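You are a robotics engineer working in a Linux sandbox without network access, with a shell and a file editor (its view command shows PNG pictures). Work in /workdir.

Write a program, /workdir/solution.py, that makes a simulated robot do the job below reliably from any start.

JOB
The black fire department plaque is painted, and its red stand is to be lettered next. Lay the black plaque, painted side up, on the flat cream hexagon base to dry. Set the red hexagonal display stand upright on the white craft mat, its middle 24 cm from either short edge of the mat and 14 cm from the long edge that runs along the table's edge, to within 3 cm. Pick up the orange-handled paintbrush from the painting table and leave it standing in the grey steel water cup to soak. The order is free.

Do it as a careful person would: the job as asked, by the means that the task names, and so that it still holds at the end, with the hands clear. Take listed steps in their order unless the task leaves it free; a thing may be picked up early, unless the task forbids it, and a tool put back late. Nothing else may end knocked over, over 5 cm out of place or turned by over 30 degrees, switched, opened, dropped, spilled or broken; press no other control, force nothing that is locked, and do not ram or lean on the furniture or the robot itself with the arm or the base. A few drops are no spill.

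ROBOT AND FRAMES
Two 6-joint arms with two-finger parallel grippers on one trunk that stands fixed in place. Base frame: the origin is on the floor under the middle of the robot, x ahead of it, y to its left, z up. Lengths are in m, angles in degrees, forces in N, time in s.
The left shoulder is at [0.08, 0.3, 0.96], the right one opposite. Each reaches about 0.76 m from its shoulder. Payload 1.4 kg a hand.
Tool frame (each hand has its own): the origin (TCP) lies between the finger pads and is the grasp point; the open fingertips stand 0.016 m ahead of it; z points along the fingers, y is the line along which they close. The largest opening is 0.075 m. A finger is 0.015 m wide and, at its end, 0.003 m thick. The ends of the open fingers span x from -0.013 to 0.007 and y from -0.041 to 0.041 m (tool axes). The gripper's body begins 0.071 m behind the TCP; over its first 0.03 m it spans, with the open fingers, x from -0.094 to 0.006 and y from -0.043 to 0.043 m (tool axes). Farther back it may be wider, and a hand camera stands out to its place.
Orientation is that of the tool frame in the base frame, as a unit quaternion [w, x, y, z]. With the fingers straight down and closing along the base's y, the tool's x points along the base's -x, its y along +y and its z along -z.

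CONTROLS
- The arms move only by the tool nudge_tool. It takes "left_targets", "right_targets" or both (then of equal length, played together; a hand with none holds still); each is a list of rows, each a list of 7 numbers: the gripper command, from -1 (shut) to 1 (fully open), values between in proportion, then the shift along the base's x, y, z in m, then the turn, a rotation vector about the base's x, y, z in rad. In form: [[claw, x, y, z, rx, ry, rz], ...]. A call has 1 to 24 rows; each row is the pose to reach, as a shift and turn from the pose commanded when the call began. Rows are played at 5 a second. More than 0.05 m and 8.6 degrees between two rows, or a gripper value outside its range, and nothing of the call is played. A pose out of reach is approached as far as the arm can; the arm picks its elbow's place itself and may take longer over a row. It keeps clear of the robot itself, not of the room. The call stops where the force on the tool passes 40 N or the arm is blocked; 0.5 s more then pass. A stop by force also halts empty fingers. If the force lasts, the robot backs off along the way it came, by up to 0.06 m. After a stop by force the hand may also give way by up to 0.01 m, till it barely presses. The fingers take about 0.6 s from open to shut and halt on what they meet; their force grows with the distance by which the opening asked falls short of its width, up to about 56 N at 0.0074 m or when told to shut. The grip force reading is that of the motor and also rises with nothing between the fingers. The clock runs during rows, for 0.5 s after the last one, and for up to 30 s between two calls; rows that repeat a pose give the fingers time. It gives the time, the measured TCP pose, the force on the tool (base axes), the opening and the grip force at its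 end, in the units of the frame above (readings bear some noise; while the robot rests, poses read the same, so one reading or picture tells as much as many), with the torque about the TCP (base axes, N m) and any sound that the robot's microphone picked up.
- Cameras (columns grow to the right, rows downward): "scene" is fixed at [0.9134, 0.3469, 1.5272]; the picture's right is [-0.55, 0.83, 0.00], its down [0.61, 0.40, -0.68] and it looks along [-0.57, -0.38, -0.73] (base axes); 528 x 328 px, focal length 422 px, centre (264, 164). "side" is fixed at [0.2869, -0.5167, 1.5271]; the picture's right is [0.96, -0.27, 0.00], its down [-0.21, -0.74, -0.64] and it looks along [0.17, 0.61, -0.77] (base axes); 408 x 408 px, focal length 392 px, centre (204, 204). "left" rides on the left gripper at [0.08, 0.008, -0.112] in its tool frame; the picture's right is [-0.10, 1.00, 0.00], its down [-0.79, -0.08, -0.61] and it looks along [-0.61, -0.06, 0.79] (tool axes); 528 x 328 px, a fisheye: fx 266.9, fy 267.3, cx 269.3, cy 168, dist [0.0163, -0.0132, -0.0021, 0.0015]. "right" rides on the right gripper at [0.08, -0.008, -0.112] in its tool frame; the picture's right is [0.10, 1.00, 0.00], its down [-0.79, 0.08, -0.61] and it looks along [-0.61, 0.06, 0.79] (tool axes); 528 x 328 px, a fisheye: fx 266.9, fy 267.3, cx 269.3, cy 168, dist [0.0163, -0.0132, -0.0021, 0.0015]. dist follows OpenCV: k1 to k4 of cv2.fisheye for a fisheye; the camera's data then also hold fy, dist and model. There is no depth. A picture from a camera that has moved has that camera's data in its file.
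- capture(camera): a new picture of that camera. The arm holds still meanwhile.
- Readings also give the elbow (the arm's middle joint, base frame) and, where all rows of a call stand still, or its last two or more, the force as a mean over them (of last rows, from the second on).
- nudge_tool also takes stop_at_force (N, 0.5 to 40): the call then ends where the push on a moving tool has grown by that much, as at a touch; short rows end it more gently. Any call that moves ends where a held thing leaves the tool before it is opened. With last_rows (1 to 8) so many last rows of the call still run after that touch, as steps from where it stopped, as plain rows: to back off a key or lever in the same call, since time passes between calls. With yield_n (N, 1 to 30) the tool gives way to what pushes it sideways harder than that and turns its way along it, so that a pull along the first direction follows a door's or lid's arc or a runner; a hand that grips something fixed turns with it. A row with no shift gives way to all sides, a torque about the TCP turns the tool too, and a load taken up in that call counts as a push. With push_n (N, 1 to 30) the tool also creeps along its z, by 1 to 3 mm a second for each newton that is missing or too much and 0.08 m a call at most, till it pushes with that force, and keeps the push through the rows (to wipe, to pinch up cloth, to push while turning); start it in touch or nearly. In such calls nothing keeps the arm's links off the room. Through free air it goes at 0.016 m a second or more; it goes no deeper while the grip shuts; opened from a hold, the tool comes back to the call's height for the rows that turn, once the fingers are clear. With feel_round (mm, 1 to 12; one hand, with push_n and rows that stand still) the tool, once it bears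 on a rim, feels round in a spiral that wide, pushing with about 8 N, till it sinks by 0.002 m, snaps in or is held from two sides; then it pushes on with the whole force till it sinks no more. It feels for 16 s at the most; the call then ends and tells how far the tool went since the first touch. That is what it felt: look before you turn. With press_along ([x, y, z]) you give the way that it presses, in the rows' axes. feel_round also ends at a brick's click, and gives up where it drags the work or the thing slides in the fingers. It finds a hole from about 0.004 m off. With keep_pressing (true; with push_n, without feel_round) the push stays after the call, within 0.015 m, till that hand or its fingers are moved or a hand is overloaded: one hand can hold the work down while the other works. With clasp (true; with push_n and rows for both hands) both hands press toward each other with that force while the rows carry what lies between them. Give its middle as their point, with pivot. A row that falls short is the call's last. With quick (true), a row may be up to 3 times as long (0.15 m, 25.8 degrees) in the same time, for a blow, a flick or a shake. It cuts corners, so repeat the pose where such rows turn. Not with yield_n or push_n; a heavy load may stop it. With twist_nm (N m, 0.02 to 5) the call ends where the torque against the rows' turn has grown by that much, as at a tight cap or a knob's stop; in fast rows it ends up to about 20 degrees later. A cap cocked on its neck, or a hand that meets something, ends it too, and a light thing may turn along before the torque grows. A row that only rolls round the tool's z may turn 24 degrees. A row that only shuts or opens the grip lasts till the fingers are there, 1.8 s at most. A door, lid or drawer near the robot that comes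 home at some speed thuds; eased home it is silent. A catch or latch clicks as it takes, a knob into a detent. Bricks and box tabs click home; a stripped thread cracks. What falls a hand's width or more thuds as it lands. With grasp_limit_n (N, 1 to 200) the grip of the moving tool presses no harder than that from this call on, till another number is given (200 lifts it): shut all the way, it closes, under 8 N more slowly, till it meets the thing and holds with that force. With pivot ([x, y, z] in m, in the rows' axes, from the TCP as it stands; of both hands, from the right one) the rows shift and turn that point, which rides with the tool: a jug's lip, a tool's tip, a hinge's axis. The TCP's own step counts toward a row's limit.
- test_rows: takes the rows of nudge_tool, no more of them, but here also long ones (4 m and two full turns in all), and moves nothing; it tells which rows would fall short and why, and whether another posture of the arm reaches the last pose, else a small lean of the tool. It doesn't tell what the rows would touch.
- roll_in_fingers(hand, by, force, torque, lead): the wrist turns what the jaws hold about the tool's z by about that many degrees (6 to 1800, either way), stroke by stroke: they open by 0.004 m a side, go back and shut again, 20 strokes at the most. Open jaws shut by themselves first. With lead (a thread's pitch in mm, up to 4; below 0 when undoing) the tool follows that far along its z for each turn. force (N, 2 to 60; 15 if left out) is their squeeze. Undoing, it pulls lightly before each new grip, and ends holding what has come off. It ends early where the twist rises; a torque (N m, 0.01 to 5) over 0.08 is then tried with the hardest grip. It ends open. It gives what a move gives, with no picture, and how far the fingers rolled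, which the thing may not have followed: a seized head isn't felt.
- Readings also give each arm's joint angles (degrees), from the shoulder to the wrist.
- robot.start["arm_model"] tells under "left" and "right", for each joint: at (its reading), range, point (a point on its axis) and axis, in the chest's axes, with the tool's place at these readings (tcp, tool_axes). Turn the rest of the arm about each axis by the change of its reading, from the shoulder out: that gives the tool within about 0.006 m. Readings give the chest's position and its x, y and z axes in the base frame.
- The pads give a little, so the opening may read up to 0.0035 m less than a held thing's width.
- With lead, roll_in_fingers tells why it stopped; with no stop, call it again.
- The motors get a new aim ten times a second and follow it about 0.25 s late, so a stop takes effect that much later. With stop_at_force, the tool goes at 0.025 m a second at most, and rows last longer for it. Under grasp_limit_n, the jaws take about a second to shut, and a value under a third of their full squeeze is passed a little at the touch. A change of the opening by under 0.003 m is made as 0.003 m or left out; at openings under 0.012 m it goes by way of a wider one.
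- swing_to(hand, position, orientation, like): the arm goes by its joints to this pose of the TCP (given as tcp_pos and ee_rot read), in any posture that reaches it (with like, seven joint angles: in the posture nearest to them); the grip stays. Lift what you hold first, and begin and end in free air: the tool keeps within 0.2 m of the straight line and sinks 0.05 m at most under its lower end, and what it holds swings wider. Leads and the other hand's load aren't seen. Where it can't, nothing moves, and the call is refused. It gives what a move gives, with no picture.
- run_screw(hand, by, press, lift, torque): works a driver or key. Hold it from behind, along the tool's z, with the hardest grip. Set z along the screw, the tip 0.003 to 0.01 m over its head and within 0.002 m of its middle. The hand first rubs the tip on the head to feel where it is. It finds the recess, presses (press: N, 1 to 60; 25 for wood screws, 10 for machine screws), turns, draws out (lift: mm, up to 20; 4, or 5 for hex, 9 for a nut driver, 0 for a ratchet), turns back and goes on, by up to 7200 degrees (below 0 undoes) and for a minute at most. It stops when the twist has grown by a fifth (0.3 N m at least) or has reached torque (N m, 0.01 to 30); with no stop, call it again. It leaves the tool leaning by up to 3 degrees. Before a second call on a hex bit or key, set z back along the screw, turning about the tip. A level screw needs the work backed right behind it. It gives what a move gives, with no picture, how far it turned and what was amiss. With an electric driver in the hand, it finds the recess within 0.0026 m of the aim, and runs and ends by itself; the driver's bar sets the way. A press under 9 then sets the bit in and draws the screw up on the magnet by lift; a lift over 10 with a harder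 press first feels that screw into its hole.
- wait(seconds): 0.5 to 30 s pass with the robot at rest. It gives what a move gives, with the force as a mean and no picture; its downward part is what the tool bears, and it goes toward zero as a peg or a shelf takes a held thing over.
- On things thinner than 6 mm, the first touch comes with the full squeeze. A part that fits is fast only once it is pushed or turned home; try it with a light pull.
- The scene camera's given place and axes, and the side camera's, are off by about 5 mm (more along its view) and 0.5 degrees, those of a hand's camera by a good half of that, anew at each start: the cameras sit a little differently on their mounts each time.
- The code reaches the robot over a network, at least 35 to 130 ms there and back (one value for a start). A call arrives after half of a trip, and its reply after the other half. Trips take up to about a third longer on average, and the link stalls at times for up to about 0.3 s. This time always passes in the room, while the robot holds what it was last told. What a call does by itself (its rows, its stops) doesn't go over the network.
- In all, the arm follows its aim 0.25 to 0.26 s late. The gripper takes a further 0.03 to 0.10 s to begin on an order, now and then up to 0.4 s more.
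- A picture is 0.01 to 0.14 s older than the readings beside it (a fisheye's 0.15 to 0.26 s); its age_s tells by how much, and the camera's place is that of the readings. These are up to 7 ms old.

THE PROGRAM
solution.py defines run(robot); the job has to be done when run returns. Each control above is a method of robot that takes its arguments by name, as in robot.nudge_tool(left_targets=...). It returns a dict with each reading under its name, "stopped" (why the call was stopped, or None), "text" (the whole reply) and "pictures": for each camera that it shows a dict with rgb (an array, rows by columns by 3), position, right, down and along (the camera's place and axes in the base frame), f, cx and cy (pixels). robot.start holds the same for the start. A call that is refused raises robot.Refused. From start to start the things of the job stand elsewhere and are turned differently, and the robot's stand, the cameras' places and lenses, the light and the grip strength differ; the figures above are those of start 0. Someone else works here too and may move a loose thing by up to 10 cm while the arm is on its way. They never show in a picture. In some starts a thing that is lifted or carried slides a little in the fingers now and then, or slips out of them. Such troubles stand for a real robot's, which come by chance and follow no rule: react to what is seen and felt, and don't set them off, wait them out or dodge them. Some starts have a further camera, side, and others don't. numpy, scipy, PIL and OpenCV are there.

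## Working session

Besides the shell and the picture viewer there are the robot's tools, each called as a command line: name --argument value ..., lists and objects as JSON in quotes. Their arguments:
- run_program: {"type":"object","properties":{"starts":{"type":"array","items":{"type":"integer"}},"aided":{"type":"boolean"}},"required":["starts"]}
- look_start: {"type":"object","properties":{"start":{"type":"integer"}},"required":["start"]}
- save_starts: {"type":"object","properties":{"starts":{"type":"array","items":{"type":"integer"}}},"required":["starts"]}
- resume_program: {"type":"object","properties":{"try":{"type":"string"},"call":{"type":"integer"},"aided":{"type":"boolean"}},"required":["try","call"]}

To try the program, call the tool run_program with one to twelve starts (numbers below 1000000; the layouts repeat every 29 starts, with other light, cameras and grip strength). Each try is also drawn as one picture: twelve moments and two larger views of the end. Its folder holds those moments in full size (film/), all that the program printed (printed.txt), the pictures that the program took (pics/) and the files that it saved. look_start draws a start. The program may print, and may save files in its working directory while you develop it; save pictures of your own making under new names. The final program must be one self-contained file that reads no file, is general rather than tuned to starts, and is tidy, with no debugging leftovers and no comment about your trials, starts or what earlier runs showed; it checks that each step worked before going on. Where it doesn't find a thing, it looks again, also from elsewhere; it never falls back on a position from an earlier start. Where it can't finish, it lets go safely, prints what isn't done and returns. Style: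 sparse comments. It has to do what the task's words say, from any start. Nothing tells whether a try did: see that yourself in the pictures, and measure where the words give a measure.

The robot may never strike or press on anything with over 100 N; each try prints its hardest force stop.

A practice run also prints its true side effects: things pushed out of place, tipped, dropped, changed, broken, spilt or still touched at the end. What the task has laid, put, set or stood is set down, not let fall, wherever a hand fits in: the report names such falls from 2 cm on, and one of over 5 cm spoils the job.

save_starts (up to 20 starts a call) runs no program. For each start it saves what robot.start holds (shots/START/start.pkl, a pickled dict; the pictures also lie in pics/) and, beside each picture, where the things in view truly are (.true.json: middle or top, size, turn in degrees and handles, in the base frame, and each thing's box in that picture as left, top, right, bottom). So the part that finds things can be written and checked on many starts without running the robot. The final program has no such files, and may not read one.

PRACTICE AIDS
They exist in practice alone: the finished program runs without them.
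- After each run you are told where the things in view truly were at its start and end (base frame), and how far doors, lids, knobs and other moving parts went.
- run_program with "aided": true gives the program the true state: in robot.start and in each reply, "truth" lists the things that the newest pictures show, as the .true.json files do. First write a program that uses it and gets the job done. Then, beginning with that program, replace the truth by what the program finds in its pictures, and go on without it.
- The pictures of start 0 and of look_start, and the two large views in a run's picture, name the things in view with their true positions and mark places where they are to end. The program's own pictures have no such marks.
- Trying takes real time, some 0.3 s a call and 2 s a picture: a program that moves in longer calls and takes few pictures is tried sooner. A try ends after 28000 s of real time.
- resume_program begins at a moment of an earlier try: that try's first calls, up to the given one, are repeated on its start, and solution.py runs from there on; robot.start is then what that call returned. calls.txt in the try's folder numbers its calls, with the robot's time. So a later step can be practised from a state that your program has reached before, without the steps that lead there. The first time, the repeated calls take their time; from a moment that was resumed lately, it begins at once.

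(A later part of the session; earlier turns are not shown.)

```bash
cd /workdir && cat src/arm.py
```

```text
# ---------------------------------------------------------------- room for the hand

OPEN = 0.075
FINGER_END = np.array([[-0.006, 0.0, 0.016], [0.005, 0.0, 0.016]])
BEAM = ([-0.15, -0.46, -0.17], [0.16, 0.46, -0.10])

# Boxes that the hand stays out of: whatever stands beside the mat, bottles behind it, the wall.
KEEP_OUT = np.array([[[0.212, -0.06, -1], [0.6, 1, 0.065]], [[-1, -0.165, -1], [-0.235, 1, 0.065]],
                     [[-1, 0.180, -1], [0.6, 1, 0.095]], [[-1, 0.198, -1], [0.6, 1, 0.155]],
                     [[0.6, -2, -1], [2, 2, 2]]])
LOW_THINGS = [0, 0, 2, 0.1]
NO_LOAD = np.zeros((0, 4))


def hand_balls(opening):
    """Balls (x, y, z, radius) that fill the fingers, the gripper's body and its camera."""
    o = opening / 2
    finger = [[0, o + 0.002, 0.010, 0.005], [-0.004, o + 0.003, -0.005, 0.008],
              [-0.006, o + 0.005, -0.025, 0.011], [-0.022, o + 0.005, -0.030, 0.011],
              [-0.008, o + 0.008, -0.055, 0.014], [-0.035, o + 0.008, -0.055, 0.014],
              [-0.060, o + 0.008, -0.065, 0.014], [-0.080, o + 0.008, -0.075, 0.014]]
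    rail = [[x, y, -0.087, 0.017] for x in (-0.012, -0.044, -0.078) for y in (-0.034, 0, 0.034)]
    rest = [[-0.044, 0, -0.125, 0.034], [-0.044, 0, -0.166, 0.036], [0.085, 0, -0.117, 0.021],
            [0.05, 0, -0.117, 0.008], [0.015, 0, -0.117, 0.008]]
    return np.array(finger + list(np.array(finger) * [1, -1, 1, 1]) + rail + rest)


def finger_edges():
    """The outline of the open fingers as the hand's camera sees it: points and tangents."""
    corners = np.array([[0.0052, 0.0248, -0.0505], [0.0052, 0.0076, -0.0085], [0.0052, 0.0035, 0.015],
                        [0.004, 0.0001, 0.0155], [-0.0055, 0.0002, 0.0155], [-0.0432, 0.0027, -0.0205]])
    edges = [[a + (b - a) * (k + 0.5) / n + [0, OPEN / 2, 0], unit(b - a)]
             for a, b, n in zip(corners, corners[1:], (14, 9, 1, 4, 12)) for k in range(n)]
    return np.concatenate([edges, np.array(edges) * [[1, -1, 1], [-1, 1, -1]]]).transpose(1, 0, 2)


def box_gap(points, low, high):
    d = np.maximum(np.asarray(low) - points, points - np.asarray(high))
    return length(np.maximum(d, 0)) + np.minimum(d.max(-1), 0)


def post_gap(points, post):
    """Distance to an upright cylinder (x, y, radius, height)."""
    d = np.stack([length(points[..., :2] - post[:2]) - post[2], points[..., 2] - post[3]], -1)
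    return length(np.maximum(d, 0)) + np.minimum(d.max(-1), 0)


def short_of(value, wanted):
    return np.maximum(0, 1 - value / wanted) ** 2


class Trouble(Exception):
    """A step did not work out."""


class Arm:
    """One arm, moved in the mat's frame. Each picture of the mat refines its calibration."""

    # Joint offsets, the mat's shift and turn, the camera's shift and turn on its mount.
    SPREAD = np.r_[np.array([0.3, 0.4, 0.4, 4, 4, 4]) * DEG, [0.015] * 3, 0.7 * DEG, [0.002] * 3, [0.25 * DEG] * 3]

    PLAY = np.array([0.2, 0.6, 0.4, 0.3, 0.3, 0.25]) * DEG

    def __init__(self, robot, side):
        self.robot, self.side, self.mat = robot, side, np.eye(4)
        self.chest = np.array(robot.start["chest position"])
        self.chain = Chain(robot.start["arm_model"][side], self.chest)
        self.note(robot.start)
        self.aim, self.gap = self.reading, OPEN
        self.held, self.hold = None, None
        pictures = robot.start["pictures"]
        self.mount = inv(self.reading) @ View(pictures.get(side) or self.capture()).told
        self.errors, self.fixes = np.zeros(len(self.SPREAD)), []
        self.fingers = self.mount, 35, np.zeros((6, 6))

    def note(self, reply):
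        w, x, y, z = reply[self.side + "_ee_rot"]
        self.reading = pose(Rotation.from_quat([x, y, z, w]).as_matrix(), np.array(reply[self.side + "_tcp_pos"]))
        self.opening = reply[self.side + "_opening"]

    def capture(self):
        return self.robot.capture(camera=self.side)["pictures"][self.side]

    def mat_pose(self, errors):
        return pose(rot(along(errors[..., 9], UP)) @ self.mat[:3, :3], self.mat[:3, 3] + errors[..., 6:9])

    def tool_at(self, q, errors=None):
        errors = self.errors if errors is None else errors
        return inv(self.mat_pose(errors)) @ self.chain.forward(q + errors[..., :6])

    def camera_at(self, q, errors):
        return self.tool_at(q, errors) @ nudged(self.mount, errors[..., 10:])

    def joints_for(self, T):
        return self.chain.inverse(self.mat_pose(self.errors) @ T) - self.errors[:6]

    @property
    def tool(self):
        return self.tool_at(self.chain.inverse(self.reading))

    @property
    def load(self):
        """Balls in the tool's frame that fill what the hand holds."""
        if self.held is None:
            return NO_LOAD
        balls = LOADS[self.held]
        return np.column_stack([apply(inv(self.hold), balls[:, :3]), balls[:, 3]])

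    @property
    def lag(self):
        return self.reading[2, 3] - self.aim[2, 3]

    @property
    def shoulder(self):
        return apply(inv(self.mat), self.chain.points[:1])[0]

    @property
    def rest(self):
        return inv(self.mat) @ pose(downward(0, 0), self.chain.points[0] * [1, 1, 0] + self.chest * UP + [0.22, 0, 0.03])

    @property
    def parked(self):
        return apart(self.tool, self.rest) < 0.04

    def bearing(self, point):
        d = point[:2] - self.shoulder[:2]
        return np.arctan2(d[1], d[0])

    def calibrate(self):
        q, seen, information = (np.array(a) for a in zip(*self.fixes))
        weights = []
        for age, known in enumerate(information[::-1]):
            wander = np.linalg.inv(belief_of(0.0005, 0.12 * DEG)) * min(1 + 2 * age, 8)
            cover = np.linalg.inv(known + belief_of(0.1, 0.5)) + wander
            weights.insert(0, np.linalg.cholesky(np.linalg.inv(cover)).T)
        n, held = len(self.SPREAD), np.eye(len(self.SPREAD))[10:] * self.SPREAD
        for _ in range(4):
            tried = (self.errors + np.vstack([np.zeros(n), np.diag(self.SPREAD) * 0.01]))[:, None]
            r = turned(np.array(weights), step_between(seen, self.camera_at(q, tried)))
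            r = (r / np.sqrt(1 + (length(r[0]) / 5) ** 2)[:, None]).reshape(n + 1, -1)
            J = (r[1:] - r[0]).T / 0.01
            askew = held.T @ self.fingers[2] @ (self.errors[10:] - step_between(self.mount, self.fingers[0]))
            step = np.linalg.solve(J.T @ J + held.T @ self.fingers[2] @ held + np.eye(n),
                                   J.T @ r[0] + askew + self.errors / self.SPREAD)
            self.errors = self.errors - step * self.SPREAD

    def fit_fingers(self, view):
        """Find how the camera sits on its mount from the outline of the open fingers."""
        for x, y in product((0, -0.004, 0.004), repeat=2):
            fit = fit_camera(view, shifted(self.mount, [x, y, 0]), self.mount, belief_of(0.004, 0.3 * DEG),
                             [12, 9, 6, 4, 3, 2], finger_edges())
            self.fingers = max(self.fingers, fit, key=lambda f: f[1])

    def look(self):
        """A picture from the hand's camera; taken again if the mat's print shows the arm still swaying."""
        for _ in range(3):
            view = View(self.capture())
            q, errors = self.chain.inverse(view.told @ inv(self.mount)), self.errors
            if self.opening > OPEN - 0.001:
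                self.fit_fingers(view)
            view.free = self.unhidden(view)
            guess = self.camera_at(q, self.errors)  # DBG(
            fit = self.fit_mat(view, self.camera_at(q, errors))
            if fit:
                self.fixes.append((q, fit[0], fit[2]))
                self.calibrate()
            view.T = self.camera_at(q, self.errors)
            DBG('look', self, view, q, guess, fit)
            if not fit or apart(view.T, fit[0]) < 0.005:
                break
            self.fixes, self.errors, view.T = self.fixes[:-1], errors, fit[0]
            self.note(self.robot.wait(seconds=1))
        return view

    def fit_mat(self, view, guess):
        """The camera's pose by the mat's print, or None if too little of it shows."""
        def in_sight(T):
            return sample(view.free, view.project(MAT_EDGES[0], T)).sum()

        fit = fit_camera(view, guess, guess, belief_of(0.004, 1 * DEG), [7, 5, 3, 2, 2])
        if len(self.fixes) < 2 or fit[1] < 0.3 * in_sight(guess):
            fit = max(fit, search_camera(view, guess), key=lambda f: f[1])
        return fit if fit[1] > max(70, 0.3 * in_sight(fit[0])) else None

    def unhidden(self, view):
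        """One where the picture shows the room, zero where it shows the gripper."""
        o, free = self.opening / 2, np.ones(view.free.shape, np.float32)
        finger = np.array([[0.006, o, 0.016], [-0.006, o, 0.016], [0.006, o + 0.004, 0.016],
                           [-0.094, o, -0.071], [0.006, o + 0.026, -0.066], [0.006, o, -0.1]])
        rail = np.array([[x, y, z] for x in (-0.09, 0.006) for y in (-0.05, 0.05) for z in (-0.069, -0.11)])
        for part in (finger, finger * [1, -1, 1], rail):
            pixels = view.project(np.vstack([part, (part[:, None] + part).reshape(-1, 3) / 2]), self.fingers[0])
            cv2.fillConvexPoly(free, cv2.convexHull(pixels.astype(np.int32)), 0)
        return cv2.erode(free, np.ones((11, 11), np.uint8))

    def room(self, T, posts, gap, load):
        """Joint slack (rad) and clearance (m) of the arm at each of the tool poses T."""
        hand, q = hand_balls(gap), self.joints_for(T)
        forearm = inv(self.mat_pose(self.errors)) @ self.chain.frames(q + self.errors[:6])[3]
        motors = apply(forearm, self.chain.points[3:5])
        points = np.concatenate([apply(T, hand[:, :3]), motors, apply(T, load[:, :3])], -2)
        gaps = [box_gap(points, *box) for box in KEEP_OUT] + [post_gap(points, np.array(p)) for p in posts]
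        gaps.append(box_gap(points @ self.mat[:3, :3].T + self.mat[:3, 3] - self.chest, *BEAM) - 0.01)
        bulky = np.r_[hand[:, 2] < -0.05, np.ones(2 + len(load), bool)]
        gaps.append(np.where(bulky, points[..., 2] - 0.005, 1))
        return self.chain.slack(q), (np.min(gaps, 0) - np.r_[hand[:, 3], 0.045, 0.045, load[:, 3]]).min(-1)

    def joints_at(self, T):
        """Where shoulder, elbow and wrist are at the tool pose T."""
        frames = inv(self.mat_pose(self.errors)) @ np.array(self.chain.frames(self.joints_for(T)))
        return apply(frames[1:4], self.chain.points[1:4, None])[:, 0]

    def body(self):
        """Balls that fill the arm and what it carries."""
        joints, hand = self.joints_at(self.tool), np.vstack([hand_balls(self.opening), self.load])
        links = np.linspace(joints[:2], joints[1:], 8).reshape(-1, 3)
        return np.column_stack([np.vstack([links, apply(self.tool, hand[:, :3])]), np.r_[[0.05] * 16, hand[:, 3]]])

    def as_posts(self, T):
        """The arm at tool pose T as upright cylinders, for the other arm to keep clear of."""
        _, elbow, wrist = self.joints_at(T)
        hand = apply(T, [[0, 0, -0.01], [-0.044, 0, -0.08], [-0.044, 0, -0.16], [0.06, 0, -0.115]])
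        return [[x, y, 0.075, z + 0.07] for x, y, z in [elbow, (elbow + wrist) / 2, wrist, *hand]]

    def strain(self, T, posts, gap=OPEN):
        """A cost for each pose of the bare hand: zero with ample room, infinite out of reach."""
        cost = np.full(T.shape[:-2], np.inf)
        near = self.chain.slack(self.joints_for(T)) > 3 * DEG
        if near.any():
            slack, clear = self.room(T[near], posts, gap, NO_LOAD)
            cost[near] = 2 * short_of(slack, 16 * DEG) + 2 * short_of(clear, 0.025)
        return cost

    def send(self, aims, **options):
        claw = float(np.clip(2 * self.gap / OPEN - 1, -1, 1))
        for k in range(0, len(aims), 24):
            part = aims[k:k + 24]
            rows = [[claw, *map(float, step)] for step in step_between(self.aim, part)]
            try:
                reply = self.robot.nudge_tool(**{self.side + "_targets": rows}, **options)
            except self.robot.Refused as refusal:
                raise Trouble(f"a move of the {self.side} arm was refused: {refusal}") from refusal
            self.note(reply)
            self.aim = part[-1]
            off = step_between(self.aim, self.reading)
            DBG('send', self, reply, off, len(rows))
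            if reply["stopped"] or length(off[:3]) > 0.03 or length(off[3:]) > 6 * DEG:
                self.aim = self.reading
                raise Trouble(f"the {self.side} arm was stopped: {reply['stopped'] or 'it fell short'}")

    def follow(self, path, pace):
        """Play a dense path of tool poses, starting from the present aim, at `pace` metres a row."""
        aims = self.chain.forward(self.joints_for(path))
        lead = step_between(aims[0], self.aim) * np.linspace(1, 0, len(aims))[:, None]
        aims = nudged(aims, lead)
        steps = step_between(aims[:-1], aims[1:])
        way = np.r_[0, np.cumsum(np.maximum(length(steps[:, :3]), 0.27 * length(steps[:, 3:])))]
        rows = int(way[-1] / pace) + 2
        eased = np.linspace(0, 1, rows + 1)[1:]
        at = np.interp((eased - np.sin(2 * np.pi * eased) * 0.06) * way[-1], way, np.arange(len(way)))
        k = np.minimum(at.astype(int), len(steps) - 1)
        aims = nudged(aims[k], steps[k] * (at - k)[:, None])
        self.send(np.concatenate([aims, aims[-1:]]))

    def slide(self, goal, pace=0.012):
        """A straight move from the readings to the goal that allows for the joints' play."""
        now, end = self.chain.inverse(self.reading), self.joints_for(goal)
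        lead = self.chain.inverse(self.aim) - now
        way = np.clip((end - now) / (0.4 * DEG), -1, 1)
        lead += way * np.maximum(0, self.PLAY - lead * np.sign(way))
        start = self.chain.forward(now + lead)
        step = step_between(start, self.chain.forward(end + lead))
        rows = int(max(length(step[:3]), 0.27 * length(step[3:])) / pace) + 1
        self.send(nudged(start, step * np.r_[np.arange(1, rows + 1) / rows, 1][:, None]))

    def settle(self, goal, within=0.0015):
        for _ in range(4):
            off = step_between(self.tool, goal)
            if length(off[:2]) < within and abs(off[2]) < 2 * within and length(off[3:]) < 500 * DEG * within:
                return
            self.slide(goal)

    def rise(self, height, pace=0.02):
        self.slide(shifted(self.tool, UP * height), pace)

    def set_jaws(self, gap, force=None):
        self.gap = gap
        self.send(np.array([self.aim] * 3), **({"grasp_limit_n": force} if force else {}))

    def touch_down(self, goal, early=0.003, late=0.009):
        """Lower the tool from some 3 cm until it bears on something; gives its height over the goal."""
        free = 0.006
        for height in (0.02, 0.012):
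            self.slide(shifted(goal, UP * min(height, self.tool[2, 3] - goal[2, 3] - 0.002)), 0.008)
            free = max(free, self.lag)
        for _ in range(14):
            height = self.tool[2, 3] - goal[2, 3]
            DBG('say', 'down', *step_between(goal, self.tool)[:3], 'lag', self.lag, free)
            if height < -late or self.lag > free + (0.0045 if height < early else 0.012):
                break
            if height > 0.004 and self.lag < free + 0.003:
                self.slide(shifted(goal, UP * (height - 0.005)), 0.005)
            else:
                self.send(shifted(self.aim, along([-0.004, -0.004], UP)))
        return self.tool[2, 3] - goal[2, 3]

    def routes(self, start, goal, upright):
        """Batches of candidate paths: plain ones, arches over them, then detours by the joints."""
        t = np.linspace(0, 1, 41)
        step, a, b = step_between(start, goal), self.joints_for(start), self.joints_for(goal)
        plain = [nudged(start, step * t[:, None])]
        if upright:
            other_way = nudged(start, np.r_[step[:3], UP * (step[5] - 2 * np.pi * np.sign(step[5]))] * t[:, None])
            plain.append(nudged(other_way, step_between(other_way[-1], goal) * t[:, None]))
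        else:
            plain.append(self.tool_at(a + (b - a) * t[:, None]))
        plain = np.array(plain)
        yield plain
        late = plain[:, np.round(np.clip((t - 0.2) / 0.6, 0, 1) * 40).astype(int)]
        yield np.concatenate([shifted(paths, along(rise * shape, UP)) for rise in (0.015, 0.03, 0.06, 0.10, 0.15)
                              for paths, shape in ((plain, np.sin(np.pi * t) ** 2), (late, np.clip(2.5 - abs(5 * t - 2.5), 0, 1)))])
        if not upright:
            bends = np.random.default_rng(0).normal(0, [8, 10, 10, 20, 20, 20], (3, 150, 3, 6)) * DEG
            for batch in bends:
                yield self.tool_at(a + (b - a) * t[:, None] + np.sin(np.pi * t[:, None] * [1, 2, 3]) / [1, 2, 4] @ batch)

    def route(self, start, goal, posts, upright):
        """The best path between two poses, and a cost that grows as the way gets tight."""
        best = None, np.inf
        for paths in self.routes(start, goal, upright):
            q = self.joints_for(paths)
            paths = paths[(self.chain.slack(q[:, 3:]).min(1) > 0) & (abs(np.diff(q, axis=1)).max((1, 2)) < 25 * DEG)]
            if len(paths):
                clear, ramp = self.room(paths, posts, self.gap or self.opening, self.load)[1], np.arange(41) * 0.002
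                wanted = np.minimum(0.03, np.minimum(clear[:, :1] + ramp, clear[:, -1:] + ramp[::-1]))
                detour = length(np.diff(paths[..., :3, 3], axis=1)).sum(1) - length(goal[:3, 3] - start[:3, 3])
                rise = paths[..., 2, 3].max(1) - max(start[2, 3], goal[2, 3])
                cost = (np.maximum(0, wanted - clear).max(1) / 0.015) ** 2 + detour + 3 * rise
                best = min(best, (paths[cost.argmin()], cost.min()), key=lambda route: route[1])
            if best[1] < 0.5:
                break
        return best

    def travel(self, goal, posts, upright=False, pace=0.028):
        path, cost = self.route(self.tool, goal, posts, upright)
        DBG('travel', self, goal, cost)
        if cost > 6:
            raise Trouble(f"no clear way for the {self.side} arm")
        self.follow(path, pace)

    def viewpoint(self, target, posts, aside=0.0, distance=0.3, over=(20, 14, 8)):
        """Cost and pose of a view with the target so many degrees over the picture's middle."""
        turn, lean, far, above = grid(np.arange(-90, 91, 15) * DEG, np.arange(0, 41, 10) * DEG,
                                      [1, 1.15, 1.3, 1.5], np.array(over) * DEG)
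        R = downward(self.bearing(target) + aside + turn, lean)
        sight = turned(self.mount[:3, :3], np.column_stack([0 * above, -np.sin(above), np.cos(above)]))
        T = pose(R, target - turned(R, self.mount[:3, 3] + sight * (distance * far)[:, None]))
        cost = self.strain(T, posts + [LOW_THINGS]) + 0.8 * turn ** 2 + lean + (far - 1) - above
        return cost.min(), T[cost.argmin()]
```

```bash
cd /workdir && cat src/see.py src/plan.py
```

```text
# ---------------------------------------------------------------- finding the things

PLAQUE = (0.061, 0.074, 0.004)
BASE_RADIUS, BASE_HEIGHT = 0.042, 0.014
STAND_RADIUS, STAND_FOOT, STAND_HEIGHT = 0.051, 0.014, 0.075
BRUSH_LENGTH, BRUSH_RADIUS, HANDLE_ENDS = 0.180, 0.0045, (-0.09, 0.05)
CUP_RADIUS, CUP_RIM = 0.041, 0.088
STAGES = [(3.5, 0.004), (1.8, 0.0025), (1, 0.0015), (0.4, 0.0015)]
WORKTOP = np.array([[-0.24, -0.17], [0.56, 0.2]])


def soft(difference, floor):
    return difference / (abs(difference) + floor)


def silhouette(view, T, tone, corners, height, spread):
    """Tone just inside less tone just outside the outline of an upright prism at each pose."""
    points, normals = outline(corners, 0.022 if spread > 0.004 else 0.009).transpose(1, 0, 2)
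    points, normals = apply(T, points), normals @ back(T[:, :3, :3])
    points += along(((view.eye - points) * normals).sum(-1) < 0, UP * height)
    return view.tone(tone, points - normals * spread) - view.tone(tone, points + normals * spread)


def ridge(view, tone, points, axis, width):
    """How far the tone along a rod stands out from both of its sides; the sign tells which way."""
    aside = unit(np.cross(axis, points - view.eye)) * width
    middle = view.tone(tone, points)
    a, b = middle - view.tone(tone, points + aside), middle - view.tone(tone, points - aside)
    return np.maximum(np.minimum(a, b), 0) + np.minimum(np.maximum(a, b), 0)


def on_brush(T, places):
    return apply(T, along(places, [1, 0, 0]) + UP * BRUSH_RADIUS)


def paint_cues(view, T, spread):
    x, y = grid(np.linspace(-0.022, 0.022, 7), np.linspace(-0.026, 0.026, 7))
    face = apply(T, np.column_stack([x, y, 0 * x + PLAQUE[2]]))
    return soft(np.maximum(view.tone("warm", face) - 0.15, 0), 0.1)


def plaque_cues(view, T, spread):
    """A dark outline round a face that is partly, but not all, in warm paint."""
    edge = soft(-silhouette(view, T, "blue", rectangle(*PLAQUE[:2]), PLAQUE[2], spread), 0.3)
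    if spread > 0.004:
        return edge
    paint = paint_cues(view, T, spread)
    paint = (np.nansum(paint, -1) + 0.3) / (np.isfinite(paint).sum(-1) + 1)
    return edge - (np.maximum(0.18 - paint, 0) + 1.5 * np.maximum(paint - 0.62, 0))[:, None]


def base_cues(view, T, spread):
    """A cream outline, with darker side faces under a plain top."""
    corners = polygon(BASE_RADIUS, 6)
    points, normals = outline(corners, 0.021, BASE_HEIGHT).transpose(1, 0, 2)
    points, normals = apply(T, points), normals @ back(T[:, :3, :3])
    facing = (unit(view.eye - points) * normals).sum(-1) > 0.25
    brim, face = points - normals * (spread + 0.001), points - UP * BASE_HEIGHT / 2
    shade = np.minimum(soft(view.tone("blue", brim) - view.tone("blue", face), 0.15),
                       soft(view.tone("warm", face) - view.tone("warm", brim) + 0.1, 0.03))
    top = apply(T, np.pad(polygon(0.024, 8), ((0, 0), (0, 1)), constant_values=BASE_HEIGHT))
    warm = view.tone("warm", top)
    rough = np.nan_to_num(soft(abs(warm - np.roll(warm, 1, 1)), 0.1) + (view.tone("red", top) > 0.3)).mean(-1, keepdims=True)
    edge = soft(silhouette(view, T, "warm", corners, BASE_HEIGHT, spread), 0.04)
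    return np.concatenate([edge, np.where(facing, 1.5 * shade, np.nan)], -1) - rough


def stand_cues(view, T, spread):
    return soft(silhouette(view, T, "red", polygon(STAND_RADIUS, 6), STAND_FOOT, spread), 0.25)


def frame_cues(view, T, spread):
    """The rods of the two A-frames on the stand."""
    cues = []
    for x, (low, high) in product((-0.013, 0.013), ((-0.027, -0.006), (0.033, 0.009))):
        points = apply(T, np.linspace([x, low, 0.016], [x, high, 0.069], 8)[1:])
        axis = unit(points[:, -1:] - points[:, :1])
        aside = unit(np.cross(axis, points - view.eye)) * spread
        cues.append(np.max([abs(ridge(view, "red", points + k * aside, axis, 0.004)) for k in (-1, 0, 1)], 0))
    return soft(np.concatenate(cues, -1), 0.1)


def handle_cues(view, T, spread, count=6, end=HANDLE_ENDS[1]):
    points = on_brush(T, np.linspace(HANDLE_ENDS[0] + 0.008, end - 0.008, count))
    return soft(ridge(view, "red", points, T[:, None, :3, 0], 0.005 + spread), 0.2)


def brush_cues(view, T, spread):
    if spread > 0.004:
        return handle_cues(view, T, spread)
    inward = np.array([1, -1]) * np.array([[1], [2], [4]]) * spread
    inside, outside = (view.tone("red", on_brush(T, (HANDLE_ENDS + k * inward).ravel())) for k in (1, -1))
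    return np.concatenate([handle_cues(view, T, spread - 0.001, 16), soft(inside - outside, 0.2)], -1)


def soaking_cues(view, T, spread):
    """The part of the handle that sticks out of the cup."""
    return handle_cues(view, T, spread, 10, -0.01)


def bristle_cues(view, T, spread):
    """Positive where the ferrule and the handle's thick part are at the end that the pose claims."""
    def both_ends(places, cue):
        return cue(on_brush(T, places)) - cue(on_brush(T, sum(HANDLE_ENDS) - places))

    def metal(points):
        return soft(abs(ridge(view, "light", points, axis, 0.004)), 0.1)

    def girth(points):
        aside = unit(np.cross(axis, points - view.eye))
        return sum(np.maximum(view.tone("red", points + aside * k) - 0.15, 0) for k in (-0.0045, -0.003, 0.003, 0.0045))

    axis = T[:, None, :3, 0]
    return np.concatenate([both_ends(np.linspace(0.057, 0.084, 8), metal), both_ends(np.linspace(0.015, 0.04, 8), girth)], -1)


def cup_cues(view, T, spread):
    """The dark mouth inside the rim, and the two walls."""
    middle, out = T[:, None, :3, 3], level(np.arange(20) * np.pi / 10)
    rim = middle + out * (CUP_RADIUS - 0.001) + UP * CUP_RIM
    inward = -out * (0.002 + 2 * spread)
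    mouth = view.tone("light", rim + out * max(0, spread - 0.002)) - view.tone("light", rim + inward)
    aside = unit(np.cross(middle - view.eye, UP)) * np.repeat([1, -1], 4)[:, None]
    wall = middle + aside * CUP_RADIUS + along(np.tile([0.012, 0.03, 0.048, 0.066], 2), UP)
    walls = view.tone("light", wall + aside * (spread + 0.001)) - view.tone("light", wall - aside * (spread + 0.001))
    front = middle + unit((view.eye - middle) * [1, 1, 0]) * CUP_RADIUS + along([0.015, 0.04, 0.065], UP)
    pale = np.nan_to_num(view.tone("light", front) > view.white - 0.7).mean(-1, keepdims=True)
    return soft(np.concatenate([mouth, walls], -1), 0.08) - 0.5 * pale


def judge(cues, views, T, spread=0.0015):
    """The mean cue at each pose, shrunk where little of the thing is in sight."""
    total, sight, doubt = np.zeros((3, len(T)))
    for view in views:
        for k in range(0, len(T), 4000):
            part = slice(k, k + 4000)
            found = cues(view, T[part], spread)
            weight = np.minimum(1.5, view.f[0] / 1000 / length(T[part, :3, 3] - view.eye))
            total[part] += weight * np.nan_to_num(found).mean(-1)
            sight[part] += weight * np.isfinite(found).mean(-1)
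            doubt[part] = np.maximum(doubt[part], 0.4 * weight)
    return total / (sight + doubt)


def refine(cues, views, start, moves, stages=STAGES):
    """Hill-climb from a pose by the given small steps, which are in the thing's own frame."""
    T, tries = start, np.column_stack(grid(*[[0, -1, 1, -2, 2]] * len(moves))) @ moves
    for scale, spread in stages:
        for _ in range(3):
            poses = T @ nudged(np.eye(4), tries * scale)
            scores = judge(cues, views, poses, spread)
            best = np.argmax(scores - 2 * apart(start, poses))
            T = poses[best]
            if best == 0:
                break
    return T, scores[best]


# How a thing is recognised: its cues, the turn after which its outline repeats, the search's step in turn,
# cues for its way round, the score that counts as seen, and a bonus for being where it was.
Kind = namedtuple("Kind", "cues period step marks sure trust")
KINDS = {
    "plaque": Kind(plaque_cues, 180 * DEG, 15 * DEG, None, 0.3, 0.1),
    "base": Kind(base_cues, 60 * DEG, 15 * DEG, None, 0.18, 0.16),
    "stand": Kind(stand_cues, 60 * DEG, 15 * DEG, frame_cues, 0.22, 0.1),
    "cup": Kind(cup_cues, 360 * DEG, 360 * DEG, None, 0.25, 0.06),
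    "brush": Kind(brush_cues, 180 * DEG, 5 * DEG, bristle_cues, 0.28, 0.1),
}


def about_middle(name, turns):
    """Turns of a thing round the upright through the middle of what shows of it."""
    middle = pose(np.eye(3), [np.mean(HANDLE_ENDS) if name == "brush" else 0, 0, 0])
    return middle @ flat_pose(along(turns, UP)) @ inv(middle)


def follow_up(name, views, T, stages=STAGES):
    """The pose that fits best near T, and its score."""
    moves = np.diag([0.001, 0.001, 0, 0, 0, 0 if name == "cup" else KINDS[name].step / 9])
    return refine(KINDS[name].cues, views, T, moves[moves.any(1)], stages)


def around(T, reach):
    return np.clip(T[:2, 3] + [[-reach], [reach]], *WORKTOP)


def search(name, views, area, z=0.0):
    """The best fitting poses of a thing that rests at height z within the area, with their scores."""
    kind, step = KINDS[name], 0.004 if name == "brush" else 0.007
    cells = flat_pose(np.column_stack(grid(*(np.arange(a, b + step, step) for a, b in area.T), 0.0)), z)
    if name == "brush":
        red = judge(lambda view, T, _: view.tone("red", on_brush(T, [np.mean(HANDLE_ENDS)])), views, cells)
        cells = cells[np.argsort(-red)[:600]]
    poses = (cells[:, None] @ about_middle(name, np.arange(0, kind.period - 0.01, kind.step))).reshape(-1, 4, 4)
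    scores, fits = judge(kind.cues, views, poses, 0.005), []
    for _ in range(5):
        best = poses[scores.argmax()]
        fits.append(follow_up(name, views, best))
        scores[length(poses[:, :3, 3] - best[:3, 3]) < 0.015] = -1
    return fits


def oriented(name, views, T, last):
    """Of the poses with the same outline, the one that the finer marks and the last pose speak for."""
    kind = KINDS[name]
    ways = T @ about_middle(name, np.arange(0, 6.28, kind.period))
    scores = 0.05 * ways[:, :3, 0] @ (np.zeros(3) if last is None else last[:3, 0])
    DBG('marks', name, ways, judge(kind.marks, views, ways) if kind.marks else None)
    return ways[np.argmax(scores + (judge(kind.marks, views, ways) if kind.marks else 0))]


def brush_on_tip(cup, toward, slant, spin, at_rim):
    """Brush poses with the tip on the cup's floor and the handle so far off its middle at the rim."""
    R = rot(along(toward, UP)) @ rot(along(slant + np.pi / 2, [0, 1, 0])) @ rot(along(spin, [1, 0, 0]))
    tip = cup[:3, 3] + 0.003 * UP + level(toward) * (at_rim - CUP_RIM * np.tan(slant))[:, None]
    return pose(R, tip - turned(R, [BRUSH_LENGTH / 2, 0, BRUSH_RADIUS]))


def search_cup(views, cup):
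    """The best fitting pose of the brush leaning in the cup, and its score."""
    poses = brush_on_tip(cup, *grid(np.arange(0, 360, 2) * DEG, np.arange(20, 44, 2) * DEG, 0, [0.033, 0.037, 0.041]))
    scores = judge(soaking_cues, views, poses)
    return poses[scores.argmax()], scores.max()


def search_hand(views, tool, hold):
    """The best fitting pose of the held brush, which may have slid or swung in the fingers."""
    swing, slide = grid(np.arange(-45, 46, 3) * DEG, np.arange(-0.02, 0.021, 0.01))
    poses = tool @ pose(rot(along(swing, [0, 1, 0])), 0) @ inv(hold) @ pose(np.eye(3), along(slide, [1, 0, 0]))
    scores = judge(handle_cues, views, poses, 0.005) - 0.1 * abs(swing) - 2 * abs(slide)
    return refine(brush_cues, views, poses[scores.argmax()], np.diag([0.0015] * 3 + [0, 0.6 * DEG, 0])[[0, 1, 2, 4]])


# ---------------------------------------------------------------- grasps and placings

STAND_GOAL = np.array([0.0, 0.14 - MAT_SIZE[1] / 2])
APPROACH_GAP = {"plaque": OPEN, "stand": 0.058, "brush": 0.036}
LOADS = {
    "plaque": np.column_stack(grid(np.linspace(-0.024, 0.024, 4), np.linspace(-0.03, 0.03, 5), 0.006, 0.008)),
    "stand": np.array([[x, y, 0.01, 0.01] for x, y in polygon(STAND_RADIUS - 0.008, 6)]),
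    "brush": np.column_stack(grid(np.linspace(-0.09, 0.09, 7), 0, BRUSH_RADIUS, BRUSH_RADIUS)),
}

# Poses to put a thing at, a cost for each, the height of the way in, and what stands about there.
Goals = namedtuple("Goals", "poses costs rise posts")
Carry = namedtuple("Carry", "cost arm hold placing")


def pinch(heading, lean, spot):
    """Tool poses whose finger ends rest on the surface at spot."""
    R = downward(heading, lean)
    ends = apply(pose(R, np.zeros(3)), FINGER_END)
    low = ends[..., 2].min(-1)
    share = np.maximum(0.004 - (ends[..., 2] - low[..., None]), 0.0005)
    middle = (ends * share[..., None]).sum(-2) / share.sum(-1)[..., None]
    return pose(R, spot - middle * [1, 1, 0] - along(low, UP))


def holds_for(name, relay=False):
    """Ways to hold a thing, as tool poses in its own frame, and how awkward each one is."""
    if name == "brush":
        heading, lean, x = grid([0, np.pi], np.arange(-30, 41, 10) * DEG, [0, 0.025, -0.025, -0.05] if relay else [-0.04, -0.055])
        return pinch(heading, lean, along(x, [1, 0, 0])), 1.2 * lean ** 2 + 6 * abs(x - x[0])
    if name == "plaque":
        heading, lean = grid([np.pi / 2, -np.pi / 2], np.arange(-10, 41, 5) * DEG)
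        return pinch(heading, lean, np.zeros(3)), 2 * lean ** 2
    heading, lean = grid([np.pi / 2, -np.pi / 2], np.arange(-10, 46, 5) * DEG)
    R = downward(heading, lean)
    return pose(R, 0.062 * UP - turned(R, [-0.005, 0, -0.004])), (lean - 10 * DEG) ** 2


def hover(T, height):
    """Above a grasp and a little behind it, where the camera sees the thing clear of the fingers."""
    behind = unit(np.cross(UP, T[..., :3, 1]))
    return shifted(T, height * (UP + 0.3 * behind))


def level_goals(x, y, z, posts):
    return Goals(flat_pose(np.column_stack(grid(x, y, np.arange(0, 360, 10) * DEG)), z), 0, 0.028, posts)


def stand_goals(posts):
    """The stand's spot, or one close by if something else is in the way."""
    spots = np.column_stack(grid(*(np.linspace(-0.018, 0.018, 9) + a for a in STAND_GOAL), 0))
    room = np.min([post_gap(spots, np.array(post)) for post in posts], 0) - STAND_RADIUS
    best = np.argmin(4 * short_of(room, 0.015) + (length(spots[:, :2] - STAND_GOAL) / 0.025) ** 2)
    if room[best] < -0.004:
        raise Trouble("the stand's place is not free")
    return level_goals(*spots[best], posts)


def cup_goals(cup, posts):
    toward, slant, spin = grid(np.arange(0, 360, 30) * DEG, np.array([10, 16, 22]) * DEG, np.arange(0, 360, 15) * DEG)
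    poses = brush_on_tip(cup, toward, slant, spin, 0.6 * CUP_RIM * np.tan(slant))
    return Goals(poses, 8 * (slant - 18 * DEG) ** 2, 0.115, posts)


def relay_goals(arms, onward):
    """Places on the mat's free middle for the brush, each with the cost of going on from there."""
    poses = flat_pose(np.column_stack(grid(np.arange(0, 0.15, 0.035), np.arange(-0.09, 0.04, 0.03), np.arange(0, 360, 20) * DEG)))
    points = apply(poses, LOADS["brush"][:, :3])
    inside = -box_gap(points[..., :2], [-0.07, -0.16], [0.215, 0.16])
    poses = poses[np.min([inside] + [post_gap(points, np.array(p)) for p in onward.posts], (0, 2)) > 0.015]
    costs = np.full(len(poses), np.inf)
    for arm, (hold, awkward) in product(arms, zip(*holds_for("brush"))):
        last = placing_costs(arm, "brush", hold, onward).min()
        if last < 3:
            costs = np.minimum(costs, last + awkward + grasp_costs(arm, "brush", poses @ hold, onward.posts))
    return Goals(poses, costs, 0.028, onward.posts)


def grasp_costs(arm, name, T, posts):
    gap = APPROACH_GAP[name]
    return arm.strain(T, posts, gap) + 0.5 * arm.strain(hover(T, 0.055), posts, gap)


def placing_costs(arm, name, hold, goals):
    T, gap = goals.poses @ hold, APPROACH_GAP[name]
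    cost = arm.strain(T, goals.posts, gap)
    some = np.isfinite(cost)
    cost[some] += 0.5 * arm.strain(shifted(T[some], UP * goals.rise), goals.posts, gap)
    return cost + goals.costs


def plan_placing(arm, name, hold, start, goals):
    """The cheapest way to put down a thing that is held so, coming from the tool pose `start`."""
    swing = arm.joints_for(goals.poses @ hold) - arm.joints_for(start)
    cost = placing_costs(arm, name, hold, goals) + 0.05 * length(swing) ** 2
    return Carry(cost.min(), arm, hold, goals.poses[cost.argmin()])


def plan_carry(arms, name, thing, posts, goals, relay=False):
    """The cheapest way to pick the thing up and take it to one of the goals."""
    holds, awkward = holds_for(name, relay)
    best = Carry(np.inf, None, None, None)
    for arm in arms:
        first = grasp_costs(arm, name, thing @ holds, posts) + awkward
        for k in np.argsort(first):
            if first[k] >= best.cost or not len(goals.poses):
                break
            carry = plan_placing(arm, name, holds[k], thing @ holds[k], goals)
            if first[k] + carry.cost < best.cost:
                best = carry._replace(cost=first[k] + carry.cost)
    return best
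```

```bash
cd /workdir && cat src/kin.py src/cam.py src/mat.py
```

```text
"""Lay the plaque on the hexagon base, set the stand on the mat and stand the brush in the cup.

Everything is measured in the frame of the craft mat: origin at its middle, x along its long
edges, y away from the table's edge, z up. The mat's print also calibrates cameras and arms.
"""
from collections import namedtuple
from functools import cached_property
from itertools import product

import cv2
import numpy as np
from scipy.spatial.transform import Rotation

UP = np.array([0.0, 0.0, 1.0])
DEG = np.pi / 180


# ---------------------------------------------------------------- geometry

def length(v):
    return np.linalg.norm(v, axis=-1)


def unit(v):
    v = np.asarray(v, float)
    return v / (length(v)[..., None] + 1e-12)


def along(amount, axis):
    return np.asarray(amount, float)[..., None] * np.asarray(axis, float)


def level(angle):
    return along(np.cos(angle), [1, 0, 0]) + along(np.sin(angle), [0, 1, 0])


def wrap(angle, period=2 * np.pi):
    return (angle + period / 2) % period - period / 2


def rot(vector):
    vector = np.asarray(vector, float)
    angle = length(vector)[..., None, None]
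    K = np.cross(np.eye(3), unit(vector)[..., None, :])
    return np.eye(3) + np.sin(angle) * K + (1 - np.cos(angle)) * K @ K


def rotvec(R):
    return Rotation.from_matrix(R.reshape(-1, 3, 3)).as_rotvec().reshape(R.shape[:-1])


def back(R):
    return np.swapaxes(R, -1, -2)


def turned(R, v):
    return (R @ np.asarray(v, float)[..., None])[..., 0]


def pose(R, p):
    T = np.zeros(np.broadcast_shapes(np.shape(R)[:-2], np.shape(p)[:-1]) + (4, 4))
    T[..., :3, :3], T[..., :3, 3], T[..., 3, 3] = R, p, 1
    return T


def flat_pose(place, z=0.0):
    """The pose of something that stands level at place = (x, y, turn)."""
    place = np.asarray(place, float)
    return pose(rot(along(place[..., 2], UP)), place * [1, 1, 0] + UP * z)


def place_of(T):
    return np.array([T[0, 3], T[1, 3], np.arctan2(T[1, 0], T[0, 0])])


def inv(T):
    R = back(T[..., :3, :3])
    return pose(R, -turned(R, T[..., :3, 3]))


def apply(T, points):
    """All of the points (n, 3) under each of the poses."""
    return np.asarray(points, float) @ back(T[..., :3, :3]) + T[..., None, :3, 3]


def shifted(T, shift):
    return pose(T[..., :3, :3], T[..., :3, 3] + shift)


def nudged(T, step):
    return pose(rot(step[..., 3:]) @ T[..., :3, :3], T[..., :3, 3] + step[..., :3])


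def step_between(A, B):
    """Shift and rotation vector that take pose A to pose B."""
    turn = rotvec(B[..., :3, :3] @ back(A[..., :3, :3]))
    return np.concatenate([B[..., :3, 3] - A[..., :3, 3], turn], -1)


def apart(A, B):
    """How far two poses differ, a turn counting as the shift of a point 6 cm out."""
    step = step_between(A, B)
    return np.maximum(length(step[..., :3]), 0.06 * length(step[..., 3:]))


def downward(heading, lean):
    """Tool axes with the fingers down and leaning toward heading, the way the camera faces."""
    return rot(along(heading, UP)) @ rot(along(lean, [0, -1, 0])) @ np.diag([-1.0, 1.0, -1.0])


def grid(*axes):
    return [a.ravel() for a in np.meshgrid(*axes, indexing="ij")]


def rectangle(a, b):
    return np.array([[a, -b], [a, b], [-a, b], [-a, -b]]) / 2


def polygon(radius, n):
    return level(np.arange(n) * 2 * np.pi / n)[:, :2] * radius


def outline(corners, step, z=0.0):
    """Points along a counter-clockwise polygon, as (point, outward normal) pairs."""
    out = []
    for a, b in zip(corners, np.roll(corners, -1, 0)):
        n, d = max(1, round(length(b - a) / step)), unit(b - a)
        out += [[[*(a + (b - a) * (k + 0.5) / n), z], [d[1], -d[0], 0]] for k in range(n)]
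    return np.array(out)


class Chain:
    """Forward and closed-form inverse kinematics of one arm, from the robot's own model."""

    def __init__(self, model, chest):
        used = length(np.array(model["axis"])) > 0.5
        self.q0 = np.radians(model["at"])[used]
        self.limits = np.radians(model["range"])[used]
        self.axes = A = unit(np.array(model["axis"])[used])
        self.points = P = np.array(model["point"])[used] + chest
        axes = Rotation.from_matrix(np.array(model["tool_axes"]).T).as_matrix()
        self.home = pose(axes, np.array(model["tcp"]) + chest)
        wrist = P[5] + A[5] * np.dot(P[4] - P[5], A[5])
        self.wrist_in_tool = apply(inv(self.home), [wrist])[0]
        self.ahead = unit(np.cross(A[1], UP))
        self.links = self.in_plane(np.diff([*P[:4], wrist], axis=0))

    def in_plane(self, v):
        return v @ self.ahead + 1j * v[..., 2]

    def frames(self, q):
        T, out = np.eye(4), []
        for k, (axis, point) in enumerate(zip(self.axes, self.points)):
            R = rot(along(q[..., k] - self.q0[k], axis))
            T = T @ pose(R, point - R @ point)
            out.append(T)
        return out

    def forward(self, q):
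        return self.frames(q)[-1] @ self.home

    def inverse(self, T):
        """Joint angles with the elbow up; a pose that is too far gives a stretched elbow."""
        A, (shoulder, upper, fore, last) = self.axes, self.links
        w = T[..., :3, :3] @ self.wrist_in_tool + T[..., :3, 3] - self.points[0]
        swing = np.arctan2(w[..., 1], w[..., 0]) - np.arctan2(self.ahead[1], self.ahead[0])
        unswing = rot(along(-swing, UP))
        turn = unswing @ T[..., :3, :3] @ self.home[:3, :3].T
        bend_axis = np.cross(A[1], turn @ A[5]) * np.sign(np.cross(A[1], A[5]) @ A[4])
        pitch = np.angle(self.in_plane(bend_axis) / self.in_plane(A[4]))
        goal = self.in_plane(turned(unswing, w)) - shoulder - last * np.exp(1j * pitch)
        cosine = (abs(goal) ** 2 + abs(upper) ** 2 - abs(fore) ** 2) / (2 * abs(goal) * abs(upper))
        elbow = abs(upper) * np.exp(1j * (np.angle(goal) + np.arccos(np.clip(cosine, -1, 1))))
        a, b = np.angle(elbow / upper), np.angle((goal - elbow) / fore)
        rest = rot(along(pitch, A[1])) @ turn
        bend = np.arctan2(np.cross(A[5], rest @ A[5]) @ A[4], rest @ A[5] @ A[5])
        side = turned(rot(along(-bend, A[4])), rest @ A[4])
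        roll = np.arctan2(np.cross(A[4], side) @ A[5], side @ A[4])
        q = self.q0 + np.stack([swing * A[0][2], -a, a - b, b - pitch, bend, roll], -1)
        middle = self.limits.mean(1)
        return middle + wrap(q - middle)

    def slack(self, q):
        """Least distance (rad) of any joint from its limit or from a singular posture."""
        low, high = self.limits.T.copy()
        low[2] = self.q0[2] + np.angle(self.links[2] / self.links[1]) + 12 * DEG
        low[4], high[4] = low[4] + 10 * DEG, high[4] - 10 * DEG
        return np.minimum(q - low, high - q).min(-1)


# ---------------------------------------------------------------- pictures

def sample(image, pixels, outside=0.0):
    """Bilinear lookup of an image at an array of pixels."""
    flat = np.asarray(pixels, np.float32).reshape(-1, 2)
    n = len(flat)
    flat = np.concatenate([flat, np.zeros((1024 - n % 1024, 2), np.float32)]).reshape(-1, 1024, 2)
    out = cv2.remap(image, flat, None, cv2.INTER_LINEAR, borderValue=outside).reshape((-1,) + image.shape[2:])
    return out[:n].reshape(np.shape(pixels)[:-1] + image.shape[2:])


def blur(image, sigma):
    return cv2.GaussianBlur(image, (0, 0), sigma)


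def gradient(image):
    return np.stack([cv2.Sobel(image, cv2.CV_32F, 1, 0), cv2.Sobel(image, cv2.CV_32F, 0, 1)], -1) / 8


def softened(slope, floor):
    """Slopes scaled so that every clear edge counts about the same."""
    return slope / (length(slope)[..., None] + np.float32(floor))


class View:
    """A picture with its lens and the camera's pose T."""

    def __init__(self, picture):
        self.rgb = np.asarray(picture["rgb"], np.float32)
        self.f = np.array([picture["f"], picture.get("fy", picture["f"])])
        self.c = np.array([picture["cx"], picture["cy"]], float) - 0.5
        self.dist = np.asarray(picture["dist"], float) if picture.get("model") == "fisheye" else None
        axes = np.column_stack([picture["right"], picture["down"], picture["along"]])
        self.told = pose(Rotation.from_matrix(axes).as_matrix(), np.asarray(picture["position"], float))
        self.T = self.told
        self.free = np.ones(self.rgb.shape[:2], np.float32)
        red = np.log(self.rgb[..., 0] + 25)
        self.fine, self.coarse = gradient(blur(red, 0.8)), gradient(blur(red, 1.5))

    @cached_property
    def tones(self):
        """Measures of colour, blank wherever something hides the table."""
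        r, g, b = np.where(self.free[..., None] > 0, blur(self.rgb, 0.7), np.float32("nan")).transpose(2, 0, 1)
        return {"light": np.log(r + g + b + 30), "blue": np.log(b + 15),
                "warm": np.log((r + g + 30) / (2 * b + 30)), "red": (r - g) / (r + 25)}

    @cached_property
    def white(self):
        return np.nanpercentile(self.tones["light"], 97)

    def tone(self, name, points):
        return sample(self.tones[name], self.project(points), np.nan)

    @property
    def eye(self):
        return self.T[:3, 3]

    def bent(self, angle):
        a2, k = angle * angle, self.dist
        return angle * (1 + a2 * (k[0] + a2 * (k[1] + a2 * (k[2] + a2 * k[3]))))

    def project(self, points, T=None):
        T = self.T if T is None else T
        p = (np.asarray(points, float) - T[..., None, :3, 3]) @ T[..., :3, :3]
        if self.dist is None:
            scale = 1 / np.maximum(p[..., 2], 1e-3)
        else:
            r = np.hypot(p[..., 0], p[..., 1]) + 1e-12
            scale = self.bent(np.minimum(np.arctan2(r, p[..., 2]), 1.6)) / r
        return np.clip(p[..., :2] * scale[..., None] * self.f + self.c, -9000, 9000)

    def rays(self, pixels):
        xy = (np.asarray(pixels, float) - self.c) / self.f
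        angle = r = length(xy)[..., None] + 1e-12
        if self.dist is None:
            angle = np.arctan(r)
        else:
            for _ in range(6):
                angle = angle + r - self.bent(angle)
        return np.concatenate([xy / r * np.sin(angle), np.cos(angle)], -1) @ self.T[:3, :3].T

    def hide(self, balls):
        balls = balls[(balls[:, :3] - self.eye) @ self.T[:3, 2] > 0.02]
        radii = 1.1 * self.f[0] * (balls[:, 3] + 0.002) / length(balls[:, :3] - self.eye)
        for (x, y), radius in zip(self.project(balls[:, :3]), radii):
            cv2.circle(self.free, (round(x), round(y)), round(radius), 0, -1)

    def edge_pixels(self, points, tangents, T=None):
        """Pixels of edge points, and the picture's directions across the edges."""
        p = self.project(points, T)
        t = unit(self.project(points + 1e-3 * tangents, T) - p)
        return p, np.stack([-t[..., 1], t[..., 0]], -1)


class Plan:
    """A raster over a level rectangle, to look at pictures from straight above."""

    def __init__(self, low, high, cell):
        self.cell = cell
        self.xy = np.stack(np.meshgrid(*(np.arange(a, b, cell) for a, b in zip(low, high))), -1)

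    def points(self, z):
        return np.dstack([self.xy, np.full(self.xy.shape[:2], z)])

    def gather(self, image, points, normals=None):
        """For a shape set on each cell, the mean of the image at its points (or along its normals)."""
        at = points[:, :2] / self.cell
        half = int(np.abs(at).max()) + 2
        weights = np.ones((len(at), 1)) if normals is None else normals[:, :2]
        kernel = np.zeros((2 * half + 1, 2 * half + 1, weights.shape[1]), np.float32)
        np.add.at(kernel, tuple((np.round(at).astype(int) + half).T[::-1]), weights / len(at))
        image = np.atleast_3d(image).astype(np.float32)
        return sum(cv2.filter2D(image[..., k], -1, kernel[..., k], borderType=cv2.BORDER_CONSTANT)
                   for k in range(kernel.shape[2]))

    def peaks(self, scores, turns, count, spacing):
        """The best few places (x, y, turn) of a stack of score maps, one map for each turn."""
        best, which, found = np.max(scores, 0), np.argmax(scores, 0), []
        for _ in range(count):
            at = np.unravel_index(best.argmax(), best.shape)
            found.append(np.array([*self.xy[at], turns[which[at]]]))
            best[length(self.xy - self.xy[at]) < spacing] = -np.inf
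        return found


# ---------------------------------------------------------------- the mat

TABLE_HEIGHTS = [0.76, 0.70, 0.82, 0.64, 0.88]
MAT_SIZE = (0.471, 0.329)
MAT_MATCHED = 220
MAT_FRAMES = [0.2021, 0.1529, 0.1008, 0.0516]
BADGE_MIDDLE, BADGE_RADII = np.array([0.1625, 0.0004]), np.array([0.0363, 0.0467])


def mat_edges(step):
    """The mat's border and print as points and tangents, with the brighter side on the right."""
    flip = np.array([[1.0], [-1.0]])
    parts = [outline(rectangle(*MAT_SIZE), step) * flip]
    parts += [outline(rectangle(s, s), step) * flip ** k for k, s in enumerate(MAT_FRAMES)]
    parts.append(outline(polygon(BADGE_RADII, round(0.26 / step)) + BADGE_MIDDLE, step))
    points, normals = np.concatenate(parts).transpose(1, 0, 2)
    return np.array([points, np.cross(UP, normals)])


MAT_EDGES, MAT_EDGES_FEW = mat_edges(0.005), mat_edges(0.015)


def nearest_edges(slope, p, n, reach, floor):
    """Offset along each normal to the likeliest rising edge, and how clear that edge is (0 to 1)."""
    step = max(0.5, reach / 12)
    s = np.arange(-reach - step, reach + 1.01 * step, step)
    g = sample(slope, p[:, None] + s[:, None] * n[:, None])
    rise = (g * n[:, None]).sum(-1)
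    rise = np.where(rise > 0.8 * length(g), rise, 0)
    a, b, c = rise[:, :-2], rise[:, 1:-1], rise[:, 2:]
    clear = np.where((b >= a) & (b > c), b / (b + floor), 0)
    k = (clear * np.exp(-0.7 * (s[1:-1] / reach) ** 2)).argmax(1)
    a, b, c, clear = (x[np.arange(len(p)), k] for x in (a, b, c, clear))
    return s[k + 1] + np.clip(0.5 * (a - c) / np.minimum(a - 2 * b + c, -1e-9), -1, 1) * step, clear


def fit_camera(view, T, prior, belief, reaches, edges=MAT_EDGES):
    """Refine a camera pose on known edges; gives pose, matched edge points and information."""
    points = edges[0]
    for reach in reaches:
        p, n = view.edge_pixels(*edges, T)
        off, clear = nearest_edges(view.coarse if reach > 4 else view.fine, p, n, reach, 0.012)
        clear = clear * sample(view.free, p)
        J = ((view.project(points, nudged(T, np.eye(6) * 1e-4)) - p) * n).sum(-1).T / 1e-4
        pull, step, scale = belief @ step_between(T, prior), np.zeros(6), max(0.6, reach / 3)
        for _ in range(4):
            w = (clear / (1 + ((off - J @ step) / scale) ** 2) / (2 * scale)) ** 2
            information = J.T @ (J * w[:, None])
            step = np.linalg.solve(information + belief, J.T @ (w * off) + pull)
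        T = nudged(T, step)
    return T, (clear * np.exp(-0.5 * ((off - J @ step) / 0.8) ** 2)).sum(), information


def belief_of(shift, turn):
    return np.diag([shift ** -2] * 3 + [turn ** -2] * 3)


def search_camera(view, guess):
    """Fit a camera whose pose is known only to several degrees."""
    slope = blur(softened(view.fine, 0.02) * view.free[..., None], 3)
    a = np.arange(-10, 10.1, 1.25) * DEG
    tried = nudged(guess, np.pad(np.column_stack(grid(a, a, a[::2])), ((0, 0), (3, 0))))
    normals = view.edge_pixels(*MAT_EDGES_FEW, guess)[1]
    scores = (sample(slope, view.project(MAT_EDGES_FEW[0], tried)) * normals).sum((1, 2))
    fits = [fit_camera(view, T, guess, belief_of(0.03, 0.1), [9, 7, 5, 3, 2, 2])
            for T in tried[np.argsort(-scores)[:10]]]
    return max(fits, key=lambda fit: fit[1])


def find_mat(view, z):
    """The mat's pose in the base frame from one fixed camera, and the matched edge points."""
    plan = Plan((-0.2, -0.8), (1.2, 0.8), 0.005)
    slope = softened(gradient(sample(blur(np.log(view.rgb[..., 0] + 25), 0.8), view.project(plan.points(z), view.told))), 0.04)
    slope, turns = blur(slope, 1.0), np.arange(0, 360, 3) * DEG
    shape = np.array([MAT_EDGES[0], np.cross(MAT_EDGES[1], UP)])
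    scores = [plan.gather(slope, *(shape @ rot(UP * turn).T)) for turn in turns]
    fits = []
    for place in plan.peaks(scores, turns, 3, 0.03):
        for flip in (0, np.pi):
            guess = inv(flat_pose(place + [0, 0, flip], z)) @ view.told
            fits.append(fit_camera(view, guess, guess, belief_of(0.03, 1 * DEG), [5, 4, 3, 2, 2]))
    T, matched, _ = max(fits, key=lambda fit: fit[1])
    mat = view.told @ inv(T)
    return flat_pose(place_of(mat), mat[2, 3]), T, matched
```

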